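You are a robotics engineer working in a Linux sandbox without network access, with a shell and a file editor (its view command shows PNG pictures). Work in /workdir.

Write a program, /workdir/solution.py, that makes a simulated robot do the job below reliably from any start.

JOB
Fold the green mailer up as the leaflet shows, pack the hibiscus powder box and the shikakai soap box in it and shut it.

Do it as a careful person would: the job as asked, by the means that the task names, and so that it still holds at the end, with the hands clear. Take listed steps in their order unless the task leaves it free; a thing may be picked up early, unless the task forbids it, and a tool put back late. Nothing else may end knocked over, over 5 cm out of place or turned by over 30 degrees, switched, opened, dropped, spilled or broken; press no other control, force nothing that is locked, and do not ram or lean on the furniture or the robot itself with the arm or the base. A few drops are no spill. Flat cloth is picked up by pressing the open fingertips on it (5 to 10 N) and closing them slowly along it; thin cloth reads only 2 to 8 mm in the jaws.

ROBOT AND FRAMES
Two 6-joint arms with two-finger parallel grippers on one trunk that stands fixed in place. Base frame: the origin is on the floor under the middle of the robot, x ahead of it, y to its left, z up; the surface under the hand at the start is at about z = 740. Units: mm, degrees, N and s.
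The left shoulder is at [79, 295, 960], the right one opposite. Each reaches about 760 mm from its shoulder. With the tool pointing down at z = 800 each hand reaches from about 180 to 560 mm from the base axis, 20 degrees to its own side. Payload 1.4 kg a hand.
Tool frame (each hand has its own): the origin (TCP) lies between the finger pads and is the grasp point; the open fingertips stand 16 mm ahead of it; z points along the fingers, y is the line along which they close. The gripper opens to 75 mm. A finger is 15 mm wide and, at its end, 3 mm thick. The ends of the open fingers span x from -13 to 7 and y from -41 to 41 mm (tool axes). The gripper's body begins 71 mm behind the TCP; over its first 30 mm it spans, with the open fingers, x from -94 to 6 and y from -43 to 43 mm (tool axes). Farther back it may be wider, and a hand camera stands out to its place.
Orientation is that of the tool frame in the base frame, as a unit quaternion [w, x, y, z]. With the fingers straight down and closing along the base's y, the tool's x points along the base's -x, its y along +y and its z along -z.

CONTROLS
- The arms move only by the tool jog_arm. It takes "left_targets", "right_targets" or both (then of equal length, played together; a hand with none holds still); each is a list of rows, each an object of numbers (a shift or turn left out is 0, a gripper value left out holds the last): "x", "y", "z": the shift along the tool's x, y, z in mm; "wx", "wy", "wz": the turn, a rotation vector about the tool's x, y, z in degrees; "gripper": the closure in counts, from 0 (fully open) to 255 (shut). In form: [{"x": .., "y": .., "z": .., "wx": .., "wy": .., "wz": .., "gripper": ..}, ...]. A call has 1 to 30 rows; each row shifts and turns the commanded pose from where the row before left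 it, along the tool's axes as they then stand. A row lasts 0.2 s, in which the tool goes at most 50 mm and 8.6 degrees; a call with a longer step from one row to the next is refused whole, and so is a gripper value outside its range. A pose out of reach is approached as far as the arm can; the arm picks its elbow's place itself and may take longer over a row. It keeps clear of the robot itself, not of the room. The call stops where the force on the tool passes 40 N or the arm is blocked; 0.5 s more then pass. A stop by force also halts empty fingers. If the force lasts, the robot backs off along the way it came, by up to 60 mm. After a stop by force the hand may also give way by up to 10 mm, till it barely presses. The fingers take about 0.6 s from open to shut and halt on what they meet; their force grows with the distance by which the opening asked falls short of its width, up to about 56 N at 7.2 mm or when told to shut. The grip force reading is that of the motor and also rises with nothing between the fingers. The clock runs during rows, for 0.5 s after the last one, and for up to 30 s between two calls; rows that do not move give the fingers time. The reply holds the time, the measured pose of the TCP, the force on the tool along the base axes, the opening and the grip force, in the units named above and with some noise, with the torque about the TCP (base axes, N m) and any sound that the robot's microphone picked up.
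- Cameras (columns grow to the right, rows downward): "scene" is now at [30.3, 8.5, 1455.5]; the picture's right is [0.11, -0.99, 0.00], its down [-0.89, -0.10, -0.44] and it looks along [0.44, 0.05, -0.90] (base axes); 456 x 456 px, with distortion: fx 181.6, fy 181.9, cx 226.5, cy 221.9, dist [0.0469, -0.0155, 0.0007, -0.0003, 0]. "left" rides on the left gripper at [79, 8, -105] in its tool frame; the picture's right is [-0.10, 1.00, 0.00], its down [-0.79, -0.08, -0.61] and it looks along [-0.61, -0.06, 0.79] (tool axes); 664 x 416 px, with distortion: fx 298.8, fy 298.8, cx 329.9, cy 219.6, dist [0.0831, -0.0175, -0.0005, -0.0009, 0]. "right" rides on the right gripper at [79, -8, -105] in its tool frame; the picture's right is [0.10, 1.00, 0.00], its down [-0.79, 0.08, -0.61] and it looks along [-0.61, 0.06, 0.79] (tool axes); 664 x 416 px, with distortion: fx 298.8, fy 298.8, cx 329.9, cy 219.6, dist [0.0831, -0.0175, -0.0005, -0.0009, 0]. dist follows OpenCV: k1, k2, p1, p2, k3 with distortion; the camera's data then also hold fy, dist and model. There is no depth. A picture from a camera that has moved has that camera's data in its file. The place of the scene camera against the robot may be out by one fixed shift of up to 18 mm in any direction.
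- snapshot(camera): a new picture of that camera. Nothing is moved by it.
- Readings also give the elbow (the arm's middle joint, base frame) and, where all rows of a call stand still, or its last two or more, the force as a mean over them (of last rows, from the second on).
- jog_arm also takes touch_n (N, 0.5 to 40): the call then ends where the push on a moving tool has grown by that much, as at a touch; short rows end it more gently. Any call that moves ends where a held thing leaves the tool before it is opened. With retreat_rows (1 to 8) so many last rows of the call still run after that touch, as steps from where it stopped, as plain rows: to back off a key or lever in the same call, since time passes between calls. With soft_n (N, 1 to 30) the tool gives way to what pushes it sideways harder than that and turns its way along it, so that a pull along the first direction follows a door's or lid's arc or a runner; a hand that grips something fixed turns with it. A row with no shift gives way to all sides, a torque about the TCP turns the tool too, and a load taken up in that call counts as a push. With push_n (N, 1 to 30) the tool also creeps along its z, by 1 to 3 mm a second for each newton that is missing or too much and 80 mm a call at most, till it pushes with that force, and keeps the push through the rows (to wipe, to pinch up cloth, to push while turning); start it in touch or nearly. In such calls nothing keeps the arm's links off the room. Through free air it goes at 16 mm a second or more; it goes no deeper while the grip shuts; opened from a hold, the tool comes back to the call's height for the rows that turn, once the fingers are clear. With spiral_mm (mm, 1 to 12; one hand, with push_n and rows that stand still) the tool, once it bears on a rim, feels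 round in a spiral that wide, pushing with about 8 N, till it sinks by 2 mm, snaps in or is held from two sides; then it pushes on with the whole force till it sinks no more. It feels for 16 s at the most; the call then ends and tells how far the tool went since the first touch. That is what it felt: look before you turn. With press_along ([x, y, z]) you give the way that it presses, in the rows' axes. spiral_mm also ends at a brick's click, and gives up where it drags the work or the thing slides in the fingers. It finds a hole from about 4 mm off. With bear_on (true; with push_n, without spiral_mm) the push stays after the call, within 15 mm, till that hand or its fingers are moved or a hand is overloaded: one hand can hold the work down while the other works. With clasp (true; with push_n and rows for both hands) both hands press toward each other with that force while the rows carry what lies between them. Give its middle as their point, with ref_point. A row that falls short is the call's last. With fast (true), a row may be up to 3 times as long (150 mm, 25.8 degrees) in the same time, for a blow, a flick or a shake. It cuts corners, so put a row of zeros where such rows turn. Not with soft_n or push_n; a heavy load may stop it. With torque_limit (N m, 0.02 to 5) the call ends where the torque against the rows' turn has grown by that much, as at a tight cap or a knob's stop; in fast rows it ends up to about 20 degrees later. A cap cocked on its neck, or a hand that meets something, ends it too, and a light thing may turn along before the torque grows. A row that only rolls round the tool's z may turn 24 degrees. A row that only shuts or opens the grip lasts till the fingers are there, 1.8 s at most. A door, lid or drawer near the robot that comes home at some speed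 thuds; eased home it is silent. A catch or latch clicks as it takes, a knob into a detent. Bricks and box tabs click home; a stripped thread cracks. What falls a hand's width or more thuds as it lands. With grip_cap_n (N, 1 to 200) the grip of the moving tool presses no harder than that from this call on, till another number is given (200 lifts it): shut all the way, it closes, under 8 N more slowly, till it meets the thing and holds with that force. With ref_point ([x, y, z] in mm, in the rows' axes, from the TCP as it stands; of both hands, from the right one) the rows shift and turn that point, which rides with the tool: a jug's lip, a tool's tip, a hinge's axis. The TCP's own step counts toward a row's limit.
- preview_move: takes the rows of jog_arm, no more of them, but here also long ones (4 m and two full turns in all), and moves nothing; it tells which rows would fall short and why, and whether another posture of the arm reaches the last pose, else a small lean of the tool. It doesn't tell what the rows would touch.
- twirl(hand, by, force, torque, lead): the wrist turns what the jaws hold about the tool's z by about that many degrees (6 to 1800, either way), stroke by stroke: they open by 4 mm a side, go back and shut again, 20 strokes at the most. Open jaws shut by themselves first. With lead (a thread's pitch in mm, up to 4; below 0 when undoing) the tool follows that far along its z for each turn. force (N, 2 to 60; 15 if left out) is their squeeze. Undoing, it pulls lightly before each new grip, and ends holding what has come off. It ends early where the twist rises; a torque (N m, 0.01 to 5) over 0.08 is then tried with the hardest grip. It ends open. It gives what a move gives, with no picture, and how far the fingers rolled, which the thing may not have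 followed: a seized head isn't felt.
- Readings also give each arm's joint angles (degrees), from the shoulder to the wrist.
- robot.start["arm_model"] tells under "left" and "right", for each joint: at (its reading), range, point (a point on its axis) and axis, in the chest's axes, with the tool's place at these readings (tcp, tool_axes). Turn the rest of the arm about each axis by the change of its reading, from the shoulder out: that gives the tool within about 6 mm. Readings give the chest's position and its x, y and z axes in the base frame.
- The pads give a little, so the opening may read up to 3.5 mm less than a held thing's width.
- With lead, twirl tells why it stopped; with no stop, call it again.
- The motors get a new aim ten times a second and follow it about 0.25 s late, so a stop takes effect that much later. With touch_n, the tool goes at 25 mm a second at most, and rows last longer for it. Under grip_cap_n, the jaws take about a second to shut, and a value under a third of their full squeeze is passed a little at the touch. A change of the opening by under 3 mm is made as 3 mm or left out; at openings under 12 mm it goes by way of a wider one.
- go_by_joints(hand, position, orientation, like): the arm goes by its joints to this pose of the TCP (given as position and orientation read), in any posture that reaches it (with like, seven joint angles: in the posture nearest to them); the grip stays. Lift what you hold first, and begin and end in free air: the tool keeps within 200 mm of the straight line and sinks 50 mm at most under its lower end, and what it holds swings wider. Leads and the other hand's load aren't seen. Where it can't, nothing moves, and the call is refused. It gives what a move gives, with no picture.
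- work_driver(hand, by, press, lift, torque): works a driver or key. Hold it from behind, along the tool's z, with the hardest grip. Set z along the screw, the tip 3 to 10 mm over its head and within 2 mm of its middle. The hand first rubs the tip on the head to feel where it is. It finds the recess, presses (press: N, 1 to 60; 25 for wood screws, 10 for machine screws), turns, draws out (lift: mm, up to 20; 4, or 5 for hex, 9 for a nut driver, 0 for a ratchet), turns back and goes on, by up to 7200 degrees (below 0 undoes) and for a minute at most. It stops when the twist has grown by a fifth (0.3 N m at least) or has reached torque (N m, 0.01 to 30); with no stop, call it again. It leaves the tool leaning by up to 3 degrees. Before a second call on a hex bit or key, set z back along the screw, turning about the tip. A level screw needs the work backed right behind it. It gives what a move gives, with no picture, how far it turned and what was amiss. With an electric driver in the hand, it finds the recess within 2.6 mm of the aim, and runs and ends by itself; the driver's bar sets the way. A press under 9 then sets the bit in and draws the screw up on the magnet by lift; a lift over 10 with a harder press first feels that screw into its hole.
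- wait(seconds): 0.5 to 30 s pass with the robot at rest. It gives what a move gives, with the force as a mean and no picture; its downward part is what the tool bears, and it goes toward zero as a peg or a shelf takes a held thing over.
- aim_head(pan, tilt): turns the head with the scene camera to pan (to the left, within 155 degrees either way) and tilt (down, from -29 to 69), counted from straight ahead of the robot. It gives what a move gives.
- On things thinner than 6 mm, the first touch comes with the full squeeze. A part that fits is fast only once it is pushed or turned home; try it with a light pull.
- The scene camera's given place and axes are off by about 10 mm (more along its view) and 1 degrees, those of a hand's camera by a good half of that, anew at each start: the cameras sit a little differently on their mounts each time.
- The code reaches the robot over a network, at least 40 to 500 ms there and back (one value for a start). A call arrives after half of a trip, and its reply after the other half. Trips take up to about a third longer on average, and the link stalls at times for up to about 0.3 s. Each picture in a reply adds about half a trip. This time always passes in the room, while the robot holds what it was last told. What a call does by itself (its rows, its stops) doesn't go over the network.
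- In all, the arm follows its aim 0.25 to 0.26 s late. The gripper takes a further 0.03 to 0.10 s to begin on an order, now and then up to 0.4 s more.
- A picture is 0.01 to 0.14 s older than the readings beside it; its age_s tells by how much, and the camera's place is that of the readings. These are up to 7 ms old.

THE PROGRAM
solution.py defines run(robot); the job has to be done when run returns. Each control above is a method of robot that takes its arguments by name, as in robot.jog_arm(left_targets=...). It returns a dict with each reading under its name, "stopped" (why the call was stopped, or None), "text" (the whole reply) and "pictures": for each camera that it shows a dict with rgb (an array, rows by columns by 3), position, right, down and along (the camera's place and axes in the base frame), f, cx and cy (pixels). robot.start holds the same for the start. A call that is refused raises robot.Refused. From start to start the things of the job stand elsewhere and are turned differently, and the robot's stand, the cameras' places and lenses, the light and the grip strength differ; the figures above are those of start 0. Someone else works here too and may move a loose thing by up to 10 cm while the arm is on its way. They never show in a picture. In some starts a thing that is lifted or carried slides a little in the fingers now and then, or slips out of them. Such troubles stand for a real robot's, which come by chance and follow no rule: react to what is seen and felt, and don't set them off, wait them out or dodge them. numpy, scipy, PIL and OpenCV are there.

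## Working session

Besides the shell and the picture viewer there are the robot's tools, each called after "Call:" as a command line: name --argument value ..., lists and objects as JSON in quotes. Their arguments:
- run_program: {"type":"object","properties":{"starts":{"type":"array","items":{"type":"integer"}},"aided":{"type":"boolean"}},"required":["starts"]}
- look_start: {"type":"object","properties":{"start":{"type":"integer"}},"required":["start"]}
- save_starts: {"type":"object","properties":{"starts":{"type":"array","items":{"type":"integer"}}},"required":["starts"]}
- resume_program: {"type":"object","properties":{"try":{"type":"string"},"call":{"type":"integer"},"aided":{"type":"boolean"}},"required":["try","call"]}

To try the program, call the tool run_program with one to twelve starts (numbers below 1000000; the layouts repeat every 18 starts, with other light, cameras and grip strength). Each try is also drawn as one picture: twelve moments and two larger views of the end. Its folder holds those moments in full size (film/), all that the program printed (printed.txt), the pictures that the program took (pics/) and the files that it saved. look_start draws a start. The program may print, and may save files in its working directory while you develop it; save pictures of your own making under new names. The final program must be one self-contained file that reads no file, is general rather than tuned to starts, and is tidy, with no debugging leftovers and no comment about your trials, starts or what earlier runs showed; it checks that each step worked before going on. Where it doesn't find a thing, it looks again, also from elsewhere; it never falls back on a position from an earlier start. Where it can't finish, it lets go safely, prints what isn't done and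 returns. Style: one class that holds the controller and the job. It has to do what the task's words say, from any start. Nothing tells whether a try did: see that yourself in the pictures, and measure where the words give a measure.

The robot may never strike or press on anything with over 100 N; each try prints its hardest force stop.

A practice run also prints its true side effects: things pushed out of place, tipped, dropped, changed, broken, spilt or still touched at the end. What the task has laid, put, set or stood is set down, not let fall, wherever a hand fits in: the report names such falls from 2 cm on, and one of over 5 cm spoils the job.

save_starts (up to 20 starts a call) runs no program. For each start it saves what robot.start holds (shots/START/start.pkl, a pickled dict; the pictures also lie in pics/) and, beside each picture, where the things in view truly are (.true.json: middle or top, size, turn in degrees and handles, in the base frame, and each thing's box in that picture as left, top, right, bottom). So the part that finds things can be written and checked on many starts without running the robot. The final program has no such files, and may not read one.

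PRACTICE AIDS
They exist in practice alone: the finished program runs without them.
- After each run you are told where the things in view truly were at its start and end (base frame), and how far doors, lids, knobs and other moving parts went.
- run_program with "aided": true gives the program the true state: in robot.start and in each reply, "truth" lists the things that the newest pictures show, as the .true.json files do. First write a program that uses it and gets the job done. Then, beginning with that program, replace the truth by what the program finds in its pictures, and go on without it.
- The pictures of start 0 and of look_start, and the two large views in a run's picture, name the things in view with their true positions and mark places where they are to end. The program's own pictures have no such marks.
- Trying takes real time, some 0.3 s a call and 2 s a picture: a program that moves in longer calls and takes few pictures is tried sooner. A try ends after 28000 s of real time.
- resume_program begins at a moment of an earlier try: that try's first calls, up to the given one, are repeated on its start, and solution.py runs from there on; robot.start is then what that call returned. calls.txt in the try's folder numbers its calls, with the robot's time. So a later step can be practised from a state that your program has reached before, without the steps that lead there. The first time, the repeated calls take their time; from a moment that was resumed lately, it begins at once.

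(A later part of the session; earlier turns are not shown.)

```bash
cd /workdir; cat src/e_placing.py
```

```text
    # ------------------------------------------------------------------- where to work from

    def rehearse(self, variant, angles=None):
        """The moments that an action would pass, thinned out, and the folds that it would leave."""
        state = dict(vars(self))
        self.goal, self.jaws, self.holding, self.clicked = dict(self.goal), dict(self.jaws), set(), set()
        self.flip, self.worker, self.angles, self.script = *variant[:2], angles or self.angles, []
        variant.action()
        moments, angles = self.script, self.angles
        vars(self).update(state)
        script, last = [], {}
        for moment in moments:
            before = last.get(moment.hand)
            if (before is None or before.tcp is None or moment.tcp is None or norm(moment.tcp - before.tcp) > 15
                    or abs(moment.tool - before.tool).max() > 0.1 or norm(moment.force - before.force) > 5):
                script.append(moment)
                last[moment.hand] = moment
        return script, angles

    def card_leeway(self, angles, poses):
        """How far the mailer stays from what stands about and from tipping off the table."""
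        points = placed(card_samples(angles), poses)
        gap = np.min([on_map(self.room.things, points), cuboid_gap(points, TRUNK[:1]),
                      norm(points[..., :2]) - PEDESTAL], (0, -1))
        weight = placed(face_points(angles).mean(0)[None], poses)[..., 0, :]
        return np.minimum(gap + 5, on_map(self.room.support, weight) - 50) / 2

    def leeway(self, script, poses, rigid=ARM_BALLS):
        """What a script has to spare with the mailer at each pose; rigid balls must miss the card."""
        moves = [moment for moment in script if moment.tcp is not None]
        (yaw, centre), alive = on_table(poses), np.arange(len(poses))
        for moment in moves[::5] + moves[2::5]:
            alive = alive[inverse(moment.hand, centre[alive] + yaw[alive] @ moment.tcp,
                                  yaw[alive] @ moment.tool)[1] > HOPELESS]
        spare, arms = np.full(len(poses), HOPELESS), {}
        spare[alive] = AMPLE
        for moment in script:
            if moment.tcp is None:
                arms.pop(moment.hand, None)
                continue
            q, margin, command = self.postures(moment, poses[alive])
            turn, origin = yaw[alive], centre[alive]
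            chain = forward(moment.hand, q)._replace(tcp=origin + turn @ moment.tcp, tool=turn @ moment.tool)
            balls = arms[moment.hand] = arm_balls(chain, moment.opening)
            own, card = (balls[:, :rigid] - origin[:, None]) @ turn, panel_cuboids(panel_frames(moment.angles))
            gaps = [self.room_gap(balls, RADII) - 5, (cuboid_gap(balls, TRUNK) - RADII).min(1) - 3,
                    (np.minimum(cuboid_gap(own, card), own[..., 2]) - RADII[:rigid]).min(1) + 4]
            if len(arms) == 2:
                gaps += [arm_gap(arms[hand], arms[OTHER[hand]]) - 8 for hand in SIDE]
            else:
                gaps.append((cuboid_gap(balls, RESTING_HAND[OTHER[moment.hand]]) - RADII).min(1) - 12)
            if moment.place[2] < 13 or moment.force[2] < -8:
                gaps.append(on_map(self.room.support, origin + turn @ moment.place) - 10)
            least = np.min([spare[alive], margin, joint_margin(command) + 5, *np.array(gaps) / 2], 0)
            spare[alive], keep = np.maximum(least, HOPELESS), least > HOPELESS
            alive, arms = alive[keep], {hand: balls[keep] for hand, balls in arms.items()}
        return spare

    def discomfort(self, script, poses):
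        """The cost of doing a script with the mailer at each pose."""
        spare = self.leeway(script, poses.reshape(-1, 3)).reshape(poses.shape[:-1])
        alive = spare > HOPELESS
        for moment in [moment for moment in script if moment.tcp is not None][::12]:
            spare[alive] = np.minimum(spare[alive], self.card_leeway(moment.angles, poses[alive]))
        return np.where(spare > HOPELESS, 40 * (AMPLE - spare) + 60 * np.maximum(3 - spare, 0), 1e4)

    def tolls(self, staying):
        """The cost of taking the mailer one step through each of POSES; staying names boxes that are not to move."""
        toll = 4 + 15 * np.maximum(6 - self.card_leeway(self.angles, POSES), 0) + 30 * nearness(POSES, self.snags)
        card, (yaw, centre) = depth_inside(discs(card_samples(self.angles), 20)), on_table(POSES)
        for name in set(self.boxes) - self.packed:
            corners = (box_corners(name, self.boxes[name]) - centre[..., None, :]) @ yaw
            toll += (120 if name in staying else 6) * (on_map(card, corners).max(-1) > -5)
        toll[[0, -1]] = toll[:, [0, -1]] = 1e3
        return toll

    def course(self, cost, toll):
        """The cost still to come from each of POSES, and the cheapest chain of poses from here.

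        As the mailer is not placed exactly, it ends where the poses round about are cheap too.
        """
        steps = np.mgrid[-1:2, -1:2, -1:2].transpose(1, 2, 3, 0)
        about = uniform_filter(np.minimum(cost, 1000), 3, mode='wrap')
        to_come = cost = cost + 0.3 * (about - about.min())
        for _ in range(70):
            to_come = np.minimum(cost, grey_erosion(to_come, structure=-3 * norm(steps), mode='wrap') + toll)
        cell = np.int32(np.round((self.pose - POSES[0, 0, 0]) / POSE_STEP))
        cells = [np.r_[np.clip(cell[:2], 1, np.array(cost.shape[:2]) - 2), cell[2]]]
        while len(cells) < 80:
            here, around = tuple(cells[-1] % cost.shape), cells[-1] + steps.reshape(-1, 3)
            if to_come[here] >= cost[here]:
                break
            cells.append(around[np.argmin(to_come[tuple((around % cost.shape).T)] + 3 * norm(steps).ravel())])
        return to_come, np.array([self.pose, *POSES[0, 0, 0] + np.array(cells)[1:] * POSE_STEP])

    def zone(self, script, pose, path=()):
        """Map of the distance into where the card or the hands' low parts pass at a box's height."""
        points = [placed(card_samples(self.angles), step) for step in path]
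        moves = [moment for moment in script if moment.tcp is not None]
        points += [placed(card_samples(moment.angles), pose) for moment in moves[::12]]
        radii = [np.full(len(part), 14) for part in points]
        for moment in moves:
            points.append(self.balls(moment.hand, self.postures(moment, pose)[0], moment.opening))
            radii.append(RADII + 8)
        points, radii = np.concatenate(points), np.concatenate(radii)
        low = points[:, 2] - radii < TABLE + 28
        return depth_inside(cv2.morphologyEx(np.uint8(discs(points[low], radii[low])), cv2.MORPH_CLOSE, np.ones((9, 9))) > 0)

    def crowding(self, script, poses, discomfort):
        """The cost of boxes lying where a script needs room, with the mailer at each pose."""
        sample = poses.reshape(-1, 3)[np.argmin(discomfort)]
        zone, cost = self.zone(script, sample), 0
        for name in set(self.boxes) - self.packed:
            turn = sample[2] - poses[..., 2]
            seen = turned(spin(Z, turn), self.boxes[name] - poses * [1, 1, 0]) + sample * [1, 1, 0] + turn[..., None] * Z
            cost += (500 if name in self.stuck else 50) * np.clip(intrusion(zone, name, seen) / 25 + 0.4, 0, 1)
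        return cost

    def foresee(self, stages):
        """Notes where the stages will probably need room, so that boxes are put out of their way."""
        angles, pose, poses = self.angles, self.pose, POSES[::2, ::2, ::2].reshape(-1, 3)
        for stage in stages:
            scripts, ends = zip(*(self.rehearse(variant, angles) for variant in stage.variants))
            cost = np.array([self.discomfort(script, poses) for script in scripts]) + 0.3 * pose_gap(poses, pose)
            variant, best = np.unravel_index(np.argmin(cost), cost.shape)
            angles, pose = ends[variant], poses[best]
            self.later_zones[stage.title] = self.zone(scripts[variant], pose)

    def prepare(self, stage):
        """Moves the mailer, and boxes that are in the way, till a stage can be done; says how."""
        self.spot_boxes(self.view('scene'))
        for name in sorted(set(BOXES) - self.packed - set(self.boxes)):
            self.locate_box(name)
        scripts = [self.rehearse(variant)[0] for variant in stage.variants]
        fields, movable, self.stuck = None, self.angles['lid'] < 45, set()

        def discomforts(poses):
            return [self.discomfort(script, poses) + 120 * nearness(poses, self.failed_at) for script in scripts]

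        def costs(poses, discomforts):
            return [discomfort + self.crowding(script, poses, discomfort)
                    + (self.blocking(variant.box, [variant.worker], poses) if variant.box else 0)
                    for script, variant, discomfort in zip(scripts, stage.variants, discomforts)]

        for attempt in range(20):
            here = np.ravel(costs(self.pose[None], discomforts(self.pose[None])))
            slack, path = 160 + 15 * attempt, [self.pose]
            if movable and min(here) > slack:
                fields, toll = fields or discomforts(POSES), self.tolls(self.stuck)
                there = costs(POSES, fields)
                to_come, path = self.course(np.min(there, 0), toll)
            if len(path) == 1 or min(here) < at_poses(to_come, path[:1])[0] + slack:
                self.require(min(here) < 1e4, 'there is no room to work')
                if not self.clear_boxes(self.zone(scripts[np.argmin(here)], self.pose)):
                    return stage.variants[np.argmin(here)]
                continue
            best = np.argmin([at_poses(field, path[-1:])[0] for field in there])
            if self.clear_boxes(self.zone(scripts[best], path[-1], path)):
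                continue
            if self.angles['front'] > 60 and self.carry(path):
                self.look()
            else:
                movable = self.drag(to_come, toll)
        raise Setback('the mailer could not be brought into place')

    # ------------------------------------------------------------------------ moving the mailer

    def front_grip(self, x, tool, height, angle=89, force=0, opening=None):
        """Fingers on either face of the standing front wall."""
        return Way(on_card('front', {'front': angle}, x, -56.5 - height + CARD / 2), spin(X, 90 - angle) @ tool,
                   -force * Z, opening=opening)

    def take_front(self, hand, x, tool):
        grip = partial(self.front_grip, x, tool, angle=self.angles['front'])
        self.approach(hand, grip(110, opening=32), grip(76))
        self.move(hand, grip(36), step=10)
        self.pinch(hand, self.front_grip(x, tool, 36)._replace(folds={'front': 89}))

    def let_go(self, hand):
        way = self.goal[hand]._replace(force=0 * Z, folds={})
        self.move(hand, way, way, way._replace(opening=30), way, way, way._replace(place=way.place + 78 * Z), step=20)

    def carry(self, path):
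        """Slides the mailer along as much of a path as one grip on its front wall allows."""
        self.flip, options = 1, []
        for hand in SIDE:
            for toward, lean, x in product((0, 180), (0, 20, 38, -20), (28, -28)):
                tool = leaning(lean, toward)
                reach, hold = ([self.moment(hand, self.front_grip(x, tool, height))] for height in (110, 36))
                spare = np.minimum.accumulate(np.minimum(self.leeway(reach, path, BULKY_BALLS),
                                                         self.leeway(hold, path, BULKY_BALLS)))
                steps = np.sum(spare > 2)
                merit = (steps > 1) * (steps + 0.2 * spare[steps - 1] - 0.01 * abs(lean) + self.whim())
                options.append((merit, steps, hand, x, tool))
        _, steps, hand, x, tool = max(options, key=lambda option: option[0])
        if steps < 2:
            return False
        self.rest(OTHER[hand])
        self.take_front(hand, x, tool)
        way, rows = self.front_grip(x, tool, 38), []
        for self.pose in np.r_[path[:1], (path[:steps - 2] + path[1:steps - 1] + path[2:steps]) / 3, [path[steps - 1]]]:
            rows += self.rows_to(hand, rows[-1] if rows else self.aim[hand], way, 14, 3.5)
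        self.play(hand, rows)
        self.check_card(hand)
        self.let_go(hand)
        return True

    def plan_drag(self, to_come, toll):
        """The fingertip's pulls on the flat card, best first, each judged with the best one after it."""
        pulls = np.concatenate([length * np.stack(cos_sin(np.arange(0, 360, 22.5)), 1)
                                for length in (20, 45, 80, 130, 200)])
        folded = norm(np.array([on_card(list(PANELS)[panel_at(grab)], self.angles, *grab) for grab in GRABS])
                      - np.c_[GRABS, 0 * GRABS[:, 0]]) > 8
        grabs, pulls = np.repeat(GRABS[~folded], len(pulls), 0), np.tile(pulls, (np.sum(~folded), 1))

        def pulled(poses):
            ends, start = dragged(poses, grabs, pulls)
            tips = np.array([start, start + pulls])
            reach = np.min([norm(tips - base[:2]).max(0) for base in ARM_BASE.values()], 0)
            able = (reach < 540) & np.all((tips[..., 0] > 250) & (on_map(self.room.support, tips) > 25), 0)
            fare = (at_poses(toll, ends) + at_poses(toll, (poses + ends) / 2)) * norm(pulls) / 80
            return ends, np.where(able, 12 + fare, np.inf)

        ends, fare = pulled(self.pose[None])
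        able = np.nonzero(np.isfinite(fare))[0]
        further, second_fare = pulled(ends[able, None])
        stopping, going_on = at_poses(to_come, ends[able]), (at_poses(to_come, further) + second_fare).min(1)
        order = able[np.argsort(fare[able] + np.minimum(stopping, going_on) + 0.3 * stopping)]
        return zip(grabs[order], pulls[order], ends[order])

    def finger_pull(self, start, pull, height, swerves=(0,)):
        """A hand and its lean for drawing a fingertip from start (base frame), and the ways of it."""
        self.flip, options = 1, []
        for hand, lean, swerve, roll in product(SIDE, (0, 18, 36, 55), swerves, (0, 70, -70)):
            tool = leaning(lean, heading(start + pull / 2 - ARM_BASE[hand][:2]) + swerve) @ spin(Z, roll)
            ways = [Way(*self.from_base(np.r_[at, TABLE + height + up], tool), opening=0)
                    for at, up in ((start, 55), (start, 0), (start + pull, 0), (start + pull, 55))]
            spare = self.leeway([self.moment(hand, way) for way in ways], self.pose[None], BULKY_BALLS)[0]
            merit = spare - 0.06 * lean - 0.01 * (abs(roll) + abs(swerve))
            if merit > 1 - min(len(self.failed_at), 3):
                options.append((merit + self.whim(), hand, ways))
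        return max(options, key=lambda option: option[0])[1:] if options else None

    def pull(self, hand, ways, force):
        hover, start, end, _ = ways
        self.approach(hand, hover, start._replace(place=start.place + 9 * Z))
        self.move(hand, start._replace(place=start.place - 6 * Z), start._replace(force=-force * Z), step=10)
        self.move(hand, end._replace(force=force * (0.55 * unit(end.place - start.place) - Z)), step=14)
        self.lift_off(hand, 55)
        self.rest(*SIDE)

    def drag(self, to_come, toll):
        """Draws the flat mailer some way with a fingertip, and says whether that can be done."""
        for grab, pull, end in islice(self.plan_drag(to_come, toll), 40):
            plan = self.finger_pull(placed(np.r_[grab, 0][None], self.pose)[0, :2], pull, CARD / 2)
            if plan:
                if not self.clear_boxes(self.zone([], end, np.linspace(self.pose, end, 8))):
                    self.pull(*plan, 6)
                    start, self.pose = self.pose, (self.pose + 3 * end) / 4
                    self.glance()
                    if pose_gap(self.pose, start) < 0.2 * pose_gap(end, start):
                        self.snags.append((start + end) / 2)
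                return True
        return False

    # ------------------------------------------------------------------------- moving the boxes

    def box_way(self, pose, lean, height, opening=None):
        """Fingers across a box at a pose of the base frame."""
        return Way(*self.from_base(np.r_[pose[:2], TABLE + height], leaning(lean, pose[2])), point=PAD_CENTRE,
                   opening=opening)

    def box_postures(self, hand, poses, lean):
        """Joint readings, and their margins, on a box at each pose and above it."""
        tools = leaning(lean, poses[:, 2])
        return [readings_for(hand, self.errors[hand], on_table(poses)[1] + height * Z - tools @ PAD_CENTRE, tools)
                for height in (11, 75)]

    def box_leeway(self, hand, name, poses, lean, without=()):
        """What the hand has to spare on a box at each pose; with without=None, only within its reach."""
        spare = np.full(len(poses), AMPLE)
        for q, margin in self.box_postures(hand, poses, lean):
            spare = np.minimum(spare, margin)
            if without is not None:
                spare = np.minimum(spare, self.clearance(hand, q, FULL_OPENING, (name, 'table', *without)) / 2 + 3)
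        return spare

    def box_grips(self, name, hands, leans, without=()):
        """The ways to take a box, best first: hand, lean and the box's pose as that grip has it."""
        poses = self.boxes[name] + [[0, 0, 0], [0, 0, 180]]
        grips = [(spare - 0.05 * abs(lean) + self.whim(), hand, lean, pose) for hand, lean in product(hands, leans)
                 for spare, pose in zip(self.box_leeway(hand, name, poses, lean, without), poses)
                 if spare > 2.5 - min(len(self.failed_at), 3)]
        return [grip[1:] for grip in sorted(grips, key=lambda grip: -grip[0])]

    def blocking(self, name, packers, poses):
        """The cost of the mailer's standing, at each pose, between the arms and a box.

        A box that no packer can take as it lies costs more, as it has to be moved first.
        """
        direct = self.box_grips(name, packers, [PACKING_LEAN], ['mailer'])
        place = self.boxes[name][:2]
        grips = direct or self.box_grips(name, SIDE, BOX_LEANS, ['mailer'])[:2] or [
            (hand, PACKING_LEAN, np.r_[place, heading(place - ARM_BASE[hand][:2])]) for hand in SIDE]
        (yaw, centre), card, gaps = on_table(poses), panel_cuboids(panel_frames(self.angles)), []
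        for hand, lean, pose in grips:
            q = np.concatenate([q for q, _ in self.box_postures(hand, pose[None], lean)])
            balls = self.balls(hand, q, FULL_OPENING)[:, :BULKY_BALLS:2].reshape(-1, 3)
            gap = cuboid_gap((balls - centre[..., None, :]) @ yaw, card) - np.tile(RADII[:BULKY_BALLS:2], 2)
            gaps.append(gap.min(-1))
        return 12 * np.maximum(45 - np.max(gaps, 0), 0) + (0 if direct else 200)

    def slide_aside(self, cost):
        """Takes the mailer to where a cost is lower, round the boxes, and says whether it did."""
        if self.angles['front'] < 60 or not self.carry(self.course(cost, self.tolls(BOXES))[1]):
            return False
        self.look()
        return True

    def has_box(self, hand, name):
        return abs(self.reading[hand + '_opening'] - BOXES[name][1] + 1) < 6

    def pick(self, hand, name, pose, lean):
        """Takes a box after a last look at it; gives the pose that it had."""
        self.fly(hand, self.box_way(pose, lean, 80, FULL_OPENING))
        found = find_box(self.view(hand), name, self.on_the_table)
        if found and found[1] < 2.5:
            change = found[0] - pose
            change[2] = wrap(2 * change[2]) / 2
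            self.boxes[name], pose = found[0], pose + change
            self.require(norm(change) < 20, f'the {name} was moved')
        else:
            self.spot_boxes(self.view('scene'))
            self.require(norm(self.boxes[name][:2] - pose[:2]) < 15, f'the {name} was moved')
        at = partial(self.box_way, pose, lean)
        self.move(hand, at(36))
        self.settle(hand)
        self.move(hand, at(11), step=10)
        self.settle(hand, 5, 2)
        self.require(self.reached(hand)[2] < 18, f'the fingers came down on the {name}')
        self.grip(hand, 0, rows=7, cap=18)
        self.require(self.has_box(hand, name), f'the {name} is not in the jaws')
        tool = leaning(lean, pose[2])
        self.load[hand] = (box_corners(name, pose) - on_table(pose)[1] - 11 * Z) @ tool + PAD_CENTRE
        del self.boxes[name]
        self.move(hand, at(60), step=15)
        return pose

    def set_down(self, hand, name, at, *slide):
        """Lowers a box from 35 mm and lets go; at gives the way for a height, slide what comes between."""
        self.move(hand, at(35), step=12)
        self.settle(hand, 1.5, 2)
        self.require(self.has_box(hand, name), f'the {name} slipped out')
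        self.move(hand, at(8), *slide, step=6)
        self.move(hand, self.goal[hand]._replace(force=0 * Z, opening=BOXES[name][1] + 7),
                  *[self.goal[hand]._replace(force=0 * Z)] * 2, at(14), at(65), step=15)
        self.load[hand] = None

    def put(self, hand, name, pose, lean):
        at = partial(self.box_way, pose, lean)
        self.fly(hand, at(60))
        self.set_down(hand, name, at)
        self.boxes[name] = pose

    def transfer(self, name, grip, deliver):
        """Picks a box and delivers it; if that fails with the box in hand, it is put back."""
        self.flip, (hand, lean, pose) = 1, grip
        pose = self.pick(hand, name, pose, lean)
        try:
            deliver()
        except Setback:
            if self.load[hand] is not None and self.has_box(hand, name):
                self.put(hand, name, pose, lean)
            raise
        self.rest(hand)

    def parking_places(self, name, zone):
        """Poses for a box outside a zone, and the cost of each."""
        spots = MAP_POINTS[::4, ::4].reshape(-1, 3)
        card = depth_inside(discs(self.card_points(), 14))
        free = (on_map(self.room.support, spots) > 55) & (on_map(self.room.things, spots) > 65) & (
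            on_map(card, spots) < -65)
        for other in set(self.boxes) - self.packed - {name}:
            free &= norm(spots[:, :2] - self.boxes[other][:2]) > 115
        poses = np.array([(x, y, yaw) for x, y, _ in spots[free] for yaw in range(-180, 180, 20)])
        cost = 20 * np.maximum(intrusion(zone, name, poses) + 20, 0) + 0.05 * norm(poses[:, :2] - self.boxes[name][:2])
        for later in self.later_zones.values():
            cost += np.clip(intrusion(later, name, poses) + 45, 0, 40)
        return poses, cost

    def packing_cost(self, name, poses, packers, without):
        """How hard it would be to take a box for packing from each pose."""
        spare = np.max([self.box_leeway(hand, name, poses + [0, 0, turn], PACKING_LEAN, without)
                        for hand in packers or SIDE for turn in (0, 180)], 0)
        return (40 if packers else 6) * np.clip(10 - spare, 0, 14)

    def park(self, name, zone, packers=()):
        """Puts a box out of a zone, where it can be taken for packing (by one of the packers).

        It counts as stuck if no place is much farther out of the zone.
        """
        self.locate_box(name)
        self.rest(*SIDE)
        poses, cost = self.parking_places(name, zone)
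        rough_cost, options = cost + self.packing_cost(name, poses, packers, None), []
        for hand, lean, pose in self.box_grips(name, SIDE, BOX_LEANS)[:5]:
            order = np.argsort(rough_cost + 10 * (AMPLE - self.box_leeway(hand, name, poses, lean, None)))
            best = np.r_[order[:100], order[100:800:7]]
            spare = self.box_leeway(hand, name, poses[best], lean)
            total = cost[best] + 15 * (AMPLE - spare) + self.packing_cost(name, poses[best], packers,
                                                                          () if packers else ('mailer',))
            total[spare < 7 - len(self.failed_at)] = np.inf
            options.append((total.min() + 10 * len(options), (hand, lean, pose), poses[best[np.argmin(total)]]))
        total, grip, target = min(options, key=lambda option: option[0], default=(np.inf, None, None))
        if np.isfinite(total):
            if packers or intrusion(zone, name, target) < intrusion(zone, name, self.boxes[name]) - 12:
                return self.transfer(name, grip, partial(self.put, grip[0], name, target, grip[1]))
        elif packers or not options:
            blocked = self.blocking(name, (), self.pose) > 300
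            if blocked and self.slide_aside(self.blocking(name, (), POSES)) or self.draw_box(name):
                return
        self.require(not packers, f'the {name} cannot be reached')
        self.stuck.add(name)

    def draw_box(self, name):
        """Draws a box that cannot be gripped to where it can, with a fingertip on its top; says whether it did."""
        start = self.boxes[name]
        pulls = np.concatenate([length * np.stack([*cos_sin(np.arange(0, 360, 15)), np.zeros(24)], 1)
                                for length in (30, 60, 90, 130)])
        ends, passed = start + pulls, start + pulls * np.array([0.5, 1])[:, None, None]
        others = [box_corners(other, pose) for other, pose in self.boxes.items() if other not in {name, *self.packed}]
        in_the_way = np.maximum(depth_inside(discs(np.concatenate([self.card_points(), *others]), 22)), -self.room.things)
        room = np.minimum(on_map(self.room.support, ends) - 45, -intrusion(in_the_way, name, passed).max(0))
        spare = np.max([self.box_leeway(hand, name, ends + [0, 0, turn], lean)
                        for hand, lean, turn in product(SIDE, BOX_LEANS, (0, 180))], 0)
        merit = np.minimum(spare, 10) + np.minimum(room, 0) - 0.02 * norm(pulls)
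        for end in ends[np.argsort(-merit)[:12]]:
            plan = self.finger_pull(start[:2], (end - start)[:2], BOXES[name][2] - 1, (0, 30, -30))
            if plan:
                self.pull(*plan, 5)
                self.boxes[name] = end
                return True
        return False

    def clear_boxes(self, zone):
        """Parks a box that lies in a zone, or notes that it is stuck; says whether there was one."""
        for name in sorted(set(self.boxes) - self.packed - self.stuck):
            if intrusion(zone, name, self.boxes[name]) > -4:
                self.park(name, zone)
                return True
        return False
```

```bash
cd /workdir; cat src/a_geometry.py
```

```text
"""Fold the green mailer as its leaflet shows, pack the two boxes in it and shut it.

Units are mm, degrees, N and s. The mailer's frame has its origin on the table under the middle
of the base panel, y toward the lid and z up. A pose of the mailer is (x, y, yaw) in the base frame.
"""
import re
from collections import namedtuple
from contextlib import suppress
from functools import partial
from itertools import islice, product

import cv2
import numpy as np
from scipy.ndimage import distance_transform_edt, grey_erosion, map_coordinates, uniform_filter
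from scipy.optimize import least_squares
from scipy.sparse.csgraph import dijkstra
from scipy.spatial.distance import cdist
from scipy.spatial.transform import Rotation

X, Y, Z = np.eye(3)
TABLE = 740.0


# ---------------------------------------------------------------------------------- geometry

def unit(v):
    v = np.asarray(v, float)
    return v / (np.linalg.norm(v, axis=-1, keepdims=True) + 1e-12)


def norm(v):
    return np.sqrt(np.sum(np.square(v), -1))


def cos_sin(degrees):
    return np.cos(np.radians(degrees)), np.sin(np.radians(degrees))


def wrap(degrees):
    return (degrees + 180) % 360 - 180


def spin(axis, degrees):
    """Rotation about an axis; an array of angles gives an array of matrices."""
    x, y, z = axis
    k = np.array([[0, -z, y], [z, 0, -x], [-y, x, 0]]) / np.sqrt(x * x + y * y + z * z)
    c, s = cos_sin(np.asarray(degrees, float)[..., None, None])
    return np.eye(3) + s * k + (1 - c) * (k @ k)


def turned(rotation, v):
    """Rotations applied to vectors, both with any leading dimensions."""
    return (rotation @ np.asarray(v, float)[..., None])[..., 0]


def from_vector(degrees):
    return Rotation.from_rotvec(np.radians(degrees)).as_matrix()


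def to_vector(rotation):
    return np.degrees(Rotation.from_matrix(rotation).as_rotvec())


def nearest_rotation(matrix):
    u, _, v = np.linalg.svd(matrix)
    return u @ v


def pointing(z, x):
    """Tool orientation with the fingers along z and the tool's x as near to x as can be."""
    z = unit(z)
    x = unit(x - z * (x @ z))
    return np.array([x, np.cross(z, x), z]).T


def on_table(pose):
    """Rotation and origin of a frame that lies on the table at (x, y, yaw)."""
    pose = np.asarray(pose, float)
    return spin(Z, pose[..., 2]), pose * [1, 1, 0] + TABLE * Z


def placed(points, poses):
    """Points of the mailer's frame in the base frame, for one pose or for each of several."""
    yaw, centre = on_table(poses)
    return points @ np.swapaxes(yaw, -1, -2) + centre[..., None, :]


def cuboid_gap(points, cuboids):
    """Distance of each point from the nearest of some cuboids (rotation, centre, half sizes)."""
    gap = np.full(points.shape[:-1], 1e3)
    for rotation, centre, half in cuboids:
        gap = np.minimum(gap, norm(np.maximum(abs((points - centre) @ rotation) - half, 0)))
    return gap


# ------------------------------------------------------------------------------------- arms

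SIDE = {'left': 1, 'right': -1}
OTHER = {'left': 'right', 'right': 'left'}
ARM_BASE = {hand: np.array([60, 300.0 * side, 960]) for hand, side in SIDE.items()}
LIMITS = np.array([[-148, 173], [-88, 118], [2, 175], [-88, 88], [2, 178], [-118, 118]], float)
STIFFNESS = np.array([80, 80, 80, 10, 10, 10.0])          # of the joints, N m per radian
UPPER_ARM, FOREARM, WRIST_DROP = 264.0, np.array([245, 0, 60.0]), 74.0
FLANGE_TO_TCP = np.array([-44, 0, -166.3])
DOWN = np.diag([-1.0, 1, -1])
TIP = np.array([0, 0, 16.0])                              # between the fingertips, tool frame
FULL_OPENING = 75.0
TRUNK_OUTLINE = np.array([166, 425.0])                    # half sizes of the plate that bears the arms
PEDESTAL = 92.0                                           # radius of the column under that plate
TRUNK = [(np.eye(3), np.array(centre, float), np.array(half, float)) for centre, half in (
    ((0, 0, 828), (*TRUNK_OUTLINE, 29)), ((77, 300, 920), (56, 56, 85)), ((77, -300, 920), (56, 56, 85)),
    ((5, 0, 1170), (40, 40, 320)))]                       # plate, shoulders and the head's mast

# The arm as balls (x, y, z, radius): on the forearm, on the wrist, on the gripper, on a finger.
FOREARM_BALLS = np.array([(0, 0, 0, 52)] + [(x, 0, 58, 40) for x in (0, 48, 96, 144, 192)], float)
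WRIST_BALLS = np.array([(0, -14, 74, 42), (0, 14, 74, 42), (48, 0, 5, 35), (72, 0, 5, 35)], float)
BODY_BALLS = np.array([(x, y, -83, 22) for x in (-76, -44, -12) for y in (-24, 24)]
                      + [(-44, 0, z, 34) for z in (-112, -140, -168)]
                      + [(83, -10, -113, 22), (83, 10, -113, 22), (15, 0, -118, 14),
                         (42, 0, -118, 14), (-84, 0, -101, 21)], float)
FINGER_BALLS = np.array([(0, 2, 11, 5), (0, 3, 1, 6), (-11, 3, 1, 6), (-2, 4, -12, 8),
                         (-20, 4, -12, 8), (-4, 6, -27, 10), (-32, 6, -27, 10), (-7, 9, -44, 13),
                         (-28, 9, -44, 13), (-48, 9, -44, 13), (-9, 13, -58, 14),
                         (-38, 13, -58, 14), (-68, 13, -58, 14)], float)
RADII = np.concatenate([FOREARM_BALLS, WRIST_BALLS, BODY_BALLS, FINGER_BALLS, FINGER_BALLS])[:, 3]
ARM_BALLS = len(FOREARM_BALLS) + len(WRIST_BALLS)
BULKY_BALLS = ARM_BALLS + len(BODY_BALLS)

Chain = namedtuple('Chain', 'tcp tool pivots axes forearm wrist')


def forward(hand, q):
    """The arm at joint angles q (any leading dimensions)."""
    side, q = SIDE[hand], np.asarray(q, float)
    yawed = spin(Z, -side * q[..., 0])
    upper = yawed @ spin(Y, q[..., 1])
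    forearm = upper @ spin(Y, q[..., 2] - 90)
    wrist = forearm @ spin(Y, q[..., 3] - 90)
    rolled = wrist @ spin(X, side * (q[..., 4] - 90))
    flange = rolled @ spin(Z, side * q[..., 5])
    shoulder = ARM_BASE[hand] + 20 * yawed[..., 0]
    elbow = shoulder + UPPER_ARM * upper[..., 2]
    knuckle = elbow + forearm @ FOREARM
    centre = knuckle - WRIST_DROP * wrist[..., 2]
    pivots = np.stack([ARM_BASE[hand] + 0 * elbow, shoulder, elbow, knuckle, centre, centre], -2)
    axes = np.stack([-side * yawed[..., 2]] + [yawed[..., 1]] * 3
                    + [side * wrist[..., 0], side * rolled[..., 2]], -2)
    return Chain(centre + flange @ FLANGE_TO_TCP, flange @ DOWN, pivots, axes, forearm, wrist)


def inverse(hand, tcp, tool):
    """Joint angles for tool poses, and how far they stay from the joints' and the reach's limits."""
    side, flange = SIDE[hand], tool @ DOWN
    centre = tcp - flange @ FLANGE_TO_TCP - ARM_BASE[hand]
    yaw = np.arctan2(centre[..., 1], centre[..., 0])
    m = spin(Z, -np.degrees(yaw)) @ flange
    pitch = np.arctan2(m[..., 0, 2], m[..., 2, 2])
    out = norm(centre[..., :2]) - 20 + WRIST_DROP * np.sin(pitch)
    up = centre[..., 2] + WRIST_DROP * np.cos(pitch)
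    span, fore = np.hypot(out, up), norm(FOREARM)
    bend = np.arccos(np.clip((span**2 - UPPER_ARM**2 - fore**2) / (2 * UPPER_ARM * fore), -1, 1))
    lift = np.arctan2(out, up) - np.arctan2(fore * np.sin(bend), UPPER_ARM + fore * np.cos(bend))
    elbow = bend + np.arctan2(FOREARM[2], FOREARM[0])
    q = np.degrees(np.stack([-side * yaw, lift, elbow, pitch + np.pi - lift - elbow,
                             np.pi / 2 - side * np.arcsin(np.clip(m[..., 1, 2], -1, 1)),
                             side * np.arctan2(m[..., 1, 0], m[..., 1, 1])], -1))
    return q, np.minimum(joint_margin(q), (UPPER_ARM + fore - span) / 2)


def joint_margin(q):
    return np.minimum(q - LIMITS[:, 0], LIMITS[:, 1] - q).min(-1)


def arm_balls(chain, opening):
    """Centres of the balls that stand for the arm; their radii are RADII."""
    finger = FINGER_BALLS[:, :3] + Y * opening / 2
    parts = ((FOREARM_BALLS, chain.forearm, chain.pivots[..., 2, :]),
             (WRIST_BALLS, chain.wrist, chain.pivots[..., 4, :]),
             (np.r_[BODY_BALLS[:, :3], finger, finger * [1, -1, 1]], chain.tool, chain.tcp))
    return np.concatenate([balls[:, :3] @ np.swapaxes(rotation, -1, -2) + origin[..., None, :]
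                           for balls, rotation, origin in parts], -2)


def arm_gap(balls, others):
    """The gap between one arm, short of its gripper, and the bulk of the other."""
    apart = norm(balls[..., :ARM_BALLS, None, :] - others[..., None, :BULKY_BALLS, :])
    return (apart - RADII[:BULKY_BALLS] - RADII[:ARM_BALLS, None]).min((-2, -1))


def joint_torques(chain, point, force, torque=np.zeros(3)):
    """Torques (N m) at the joints from a force at a point and a torque in N mm."""
    moments = np.cross(point[..., None, :] - chain.pivots, force[..., None, :]) + torque[..., None, :]
    return (chain.axes * moments).sum(-1) / 1000


def gravity_torques(hand, q):
    """Torques of the links' weights on the three joints that sag under them."""
    chain = forward(hand, q)
    p = np.moveaxis(chain.pivots, -2, 0)
    loads = (((p[1] + p[2]) / 2, 1.2, 1), ((p[2] + p[3]) / 2, 1.0, 2), ((p[3] + p[4]) / 2, 0.4, 3),
             (p[4], 0.4, 4), (chain.tcp + chain.tool @ [-36, 0, -90], 0.7, 5))
    return sum(joint_torques(chain, point, -9.81 * mass * Z) * (np.arange(6) <= joint)
               for point, mass, joint in loads)[..., 1:4]


# What is unknown of an arm: joint offsets (0:6), sag (6:9), shift (9:12) and tilt (12:14) of its
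# base, shift (14:17) and turn (17:20) of its camera.
ERROR_MEAN = np.r_[np.zeros(6), 0.03, 0.03, 0.25, np.zeros(11)]
ERROR_SPREAD = np.r_[0.5, 0.6, 0.6, 2.5, 2, 2.5, 0.06, 0.08, 0.3, 9, 6, 5, 0.3, 0.5, [4] * 3, [0.3] * 3]
CAMERA_PLACE = {hand: np.array([79.2, 7.85 * side, -104.7]) for hand, side in SIDE.items()}
CAMERA_AXES = {hand: nearest_rotation([[-0.0976 * side, -0.7865, -0.6099],
                                       [0.9952, -0.0771 * side, -0.0598 * side],
                                       [0, -0.6128, 0.7902]]) for hand, side in SIDE.items()}


def sag_of(errors, gravity):
    sag = np.zeros(gravity.shape[:-1] + (6,))
    sag[..., 1:4] = errors[6:9] * gravity
    return sag


def true_pose(hand, errors, q, gravity=None):
    """Where the tool really is when the joints read q."""
    gravity = gravity_torques(hand, q) if gravity is None else gravity
    chain = forward(hand, q + errors[:6] + sag_of(errors, gravity))
    tilt = spin(X, errors[12]) @ spin(Y, errors[13])
    return ARM_BASE[hand] + errors[9:12] + (chain.tcp - ARM_BASE[hand]) @ tilt.T, tilt @ chain.tool


def readings_for(hand, errors, tcp, tool):
    """What the joints must read for the tool to be really at a pose, and their margin."""
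    tilt = spin(X, errors[12]) @ spin(Y, errors[13])
    q, margin = inverse(hand, ARM_BASE[hand] + (tcp - ARM_BASE[hand] - errors[9:12]) @ tilt,
                        tilt.T @ tool)
    reach = np.where(margin < joint_margin(q), margin, np.inf)
    q = q - errors[:6]
    q = q - sag_of(errors, gravity_torques(hand, q))
    return q, np.minimum(reach, joint_margin(q))


def camera_mount(hand, errors):
    return from_vector(errors[17:20]) @ CAMERA_AXES[hand], CAMERA_PLACE[hand] + errors[14:17]


def camera_pose(hand, errors, q, gravity=None):
    tcp, tool = true_pose(hand, errors, q, gravity)
    axes, place = camera_mount(hand, errors)
    return tool @ axes, tcp + tool @ place


# ----------------------------------------------------------------------------------- mailer

CARD = 2.7
Panel = namedtuple('Panel', 'parent hinge axis outline')


def mailer_panels():
    """The panels of the flat blank, parents first. A positive angle folds a panel up and in."""
    def mirrored(outline):
        return [(-x, y) for x, y in outline[::-1]]

    def whole(half):
        return half + mirrored(half)

    ear = [(89.9, 60), (138.5, 60.5), (142.3, 64), (142.3, 102), (117, 115.8), (89.9, 117.8)]
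    panels = {
        'base': (None, (0, 0), (1, 0), whole([(93.3, -56.5), (93.3, 56.5)])),
        'front': ('base', (0, -56.5), (-1, 0), whole(
            [(4, -109.6), (8, -112.5), (10.5, -119.5), (89.9, -119.5), (89.9, -56.5)])),
        'back': ('base', (0, 56.5), (1, 0), whole([(89.9, 56.5), (89.9, 119.6)])),
        'lid': ('back', (0, 119.6), (1, 0), whole([(82, 119.6), (82, 229.3)])),
        'tuck': ('lid', (0, 229.3), (1, 0), whole(
            [(77.5, 229.3), (77.5, 265), (76, 273), (71.5, 279.2), (65.3, 283.5), (58, 285.3)]))}
    for side, sign in (('R', 1), ('L', -1)):
        for name, parent, x, outline in (
                ('outer', 'base', 93.3, [(93.3, -58), (156.2, -58), (156.2, 58), (93.3, 58)]),
                ('top', 'outer' + side, 156.2,
                 [(156.2, -53.5), (163.1, -53.5), (163.1, 53.5), (156.2, 53.5)]),
                ('inner', 'top' + side, 163.1,
                 [(163.1, -53.5), (225.3, -50.6), (225.3, 50.6), (163.1, 53.5)]),
                ('back ear', 'back', 89.9, ear),
                ('front ear', 'front', 89.9, [(x, -y) for x, y in ear[::-1]]),
                ('wing', 'lid', 82, [(82, 122), (90, 124), (101, 128.5), (112.5, 137), (125, 151),
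                                     (136, 168), (136, 204), (82, 222.7)])):
            panels[name + side] = (parent, (sign * x, 0), (0, -sign),
                                   outline if sign > 0 else mirrored(outline))
    return {name: Panel(parent, np.array([*hinge, 0.0]), np.array([*axis, 0.0]), np.array(outline))
            for name, (parent, hinge, axis, outline) in panels.items()}


PANELS = mailer_panels()
FOLDS = list(PANELS)[1:]
FINE_GRID = np.mgrid[-221:222:17, -114:283:17, 0:1].reshape(3, -1).T
COARSE_GRID = np.mgrid[-224:225:32, -116:283:33, 0:1].reshape(3, -1).T


def panel_frames(angles):
    """Rotation and origin that take each panel from the flat blank into the mailer's frame."""
    frames = {'base': (np.eye(3), Z * CARD / 2)}
    for name in FOLDS:
        panel, angle = PANELS[name], angles.get(name, 0)
        rotation, origin = frames[panel.parent]
        if angle:
            fold = spin(panel.axis, angle)
            rotation, origin = rotation @ fold, rotation @ (panel.hinge - fold @ panel.hinge) + origin
        frames[name] = rotation, origin
    return frames


def placed_frames(pose, angles):
    """The same into the base frame."""
    yaw, centre = on_table(pose)
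    return {name: (yaw @ rotation, yaw @ origin + centre)
            for name, (rotation, origin) in panel_frames(angles).items()}


def panel_cuboids(frames):
    cuboids = []
    for name, (rotation, origin) in frames.items():
        low, high = PANELS[name].outline.min(0), PANELS[name].outline.max(0)
        cuboids.append((rotation, rotation[:, :2] @ (low + high) / 2 + origin,
                        np.r_[(high - low) / 2, CARD / 2]))
    return cuboids


def panel_corners(angles):
    """The corners of all panels in the mailer's frame."""
    return np.concatenate([PANELS[name].outline @ rotation[:, :2].T + origin
                           for name, (rotation, origin) in panel_frames(angles).items()])


def on_card(name, angles, x, y, off=0):
    """Where a point of the flat blank is when folded, off its middle plane toward the inside."""
    rotation, origin = panel_frames(angles)[name]
    return rotation @ [x, y, off] + origin


def stacked(frames, numbers):
    """The frames of the panels with these numbers, as two arrays."""
    rotations, origins = zip(*frames.values())
    return np.array(rotations)[numbers], np.array(origins)[numbers]


def face_points(angles, grid=FINE_GRID):
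    """Points spread evenly over the card, in the mailer's frame."""
    grid = grid[panel_at(grid) >= 0]
    rotations, origins = stacked(panel_frames(angles), panel_at(grid))
    return turned(rotations, grid) + origins


def card_samples(angles):
    return np.r_[face_points(angles, COARSE_GRID), panel_corners(angles)[::2]]


def blank_labels():
    """A map of the flat blank, two cells a millimetre, with the number of the panel in each."""
    labels = np.full((1200, 1200), -1, np.int32)
    for number, panel in enumerate(PANELS.values()):
        cv2.fillPoly(labels, [np.int32(np.round((panel.outline + 300) * 16))], number, shift=3)
    return labels


def panel_at(points):
    cells = np.clip(np.round((points[..., :2] + 300) * 2), 0, 1199).astype(int)
    return LABELS[cells[..., 1], cells[..., 0]]


def edge_samples(spacing=5.0):
    """Points along all panels' edges: panel number, place, outward normal, whether it is cut."""
    samples = []
    for number, panel in enumerate(PANELS.values()):
        for a, b in zip(panel.outline, np.roll(panel.outline, -1, 0)):
            count, along = int(norm(b - a) / spacing), unit(b - a)
            samples += [(number, *(a + (b - a) * (i + 0.5) / count), 0, along[1], -along[0], 0)
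                        for i in range(count)]
    samples = np.array(samples)
    number, place, normal = samples[:, 0].astype(int), samples[:, 1:4], samples[:, 4:]
    return number, place, normal, panel_at(place + normal) < 0


LABELS = blank_labels()
EDGE_PANEL, EDGE_PLACE, EDGE_NORMAL, EDGE_CUT = edge_samples()
```

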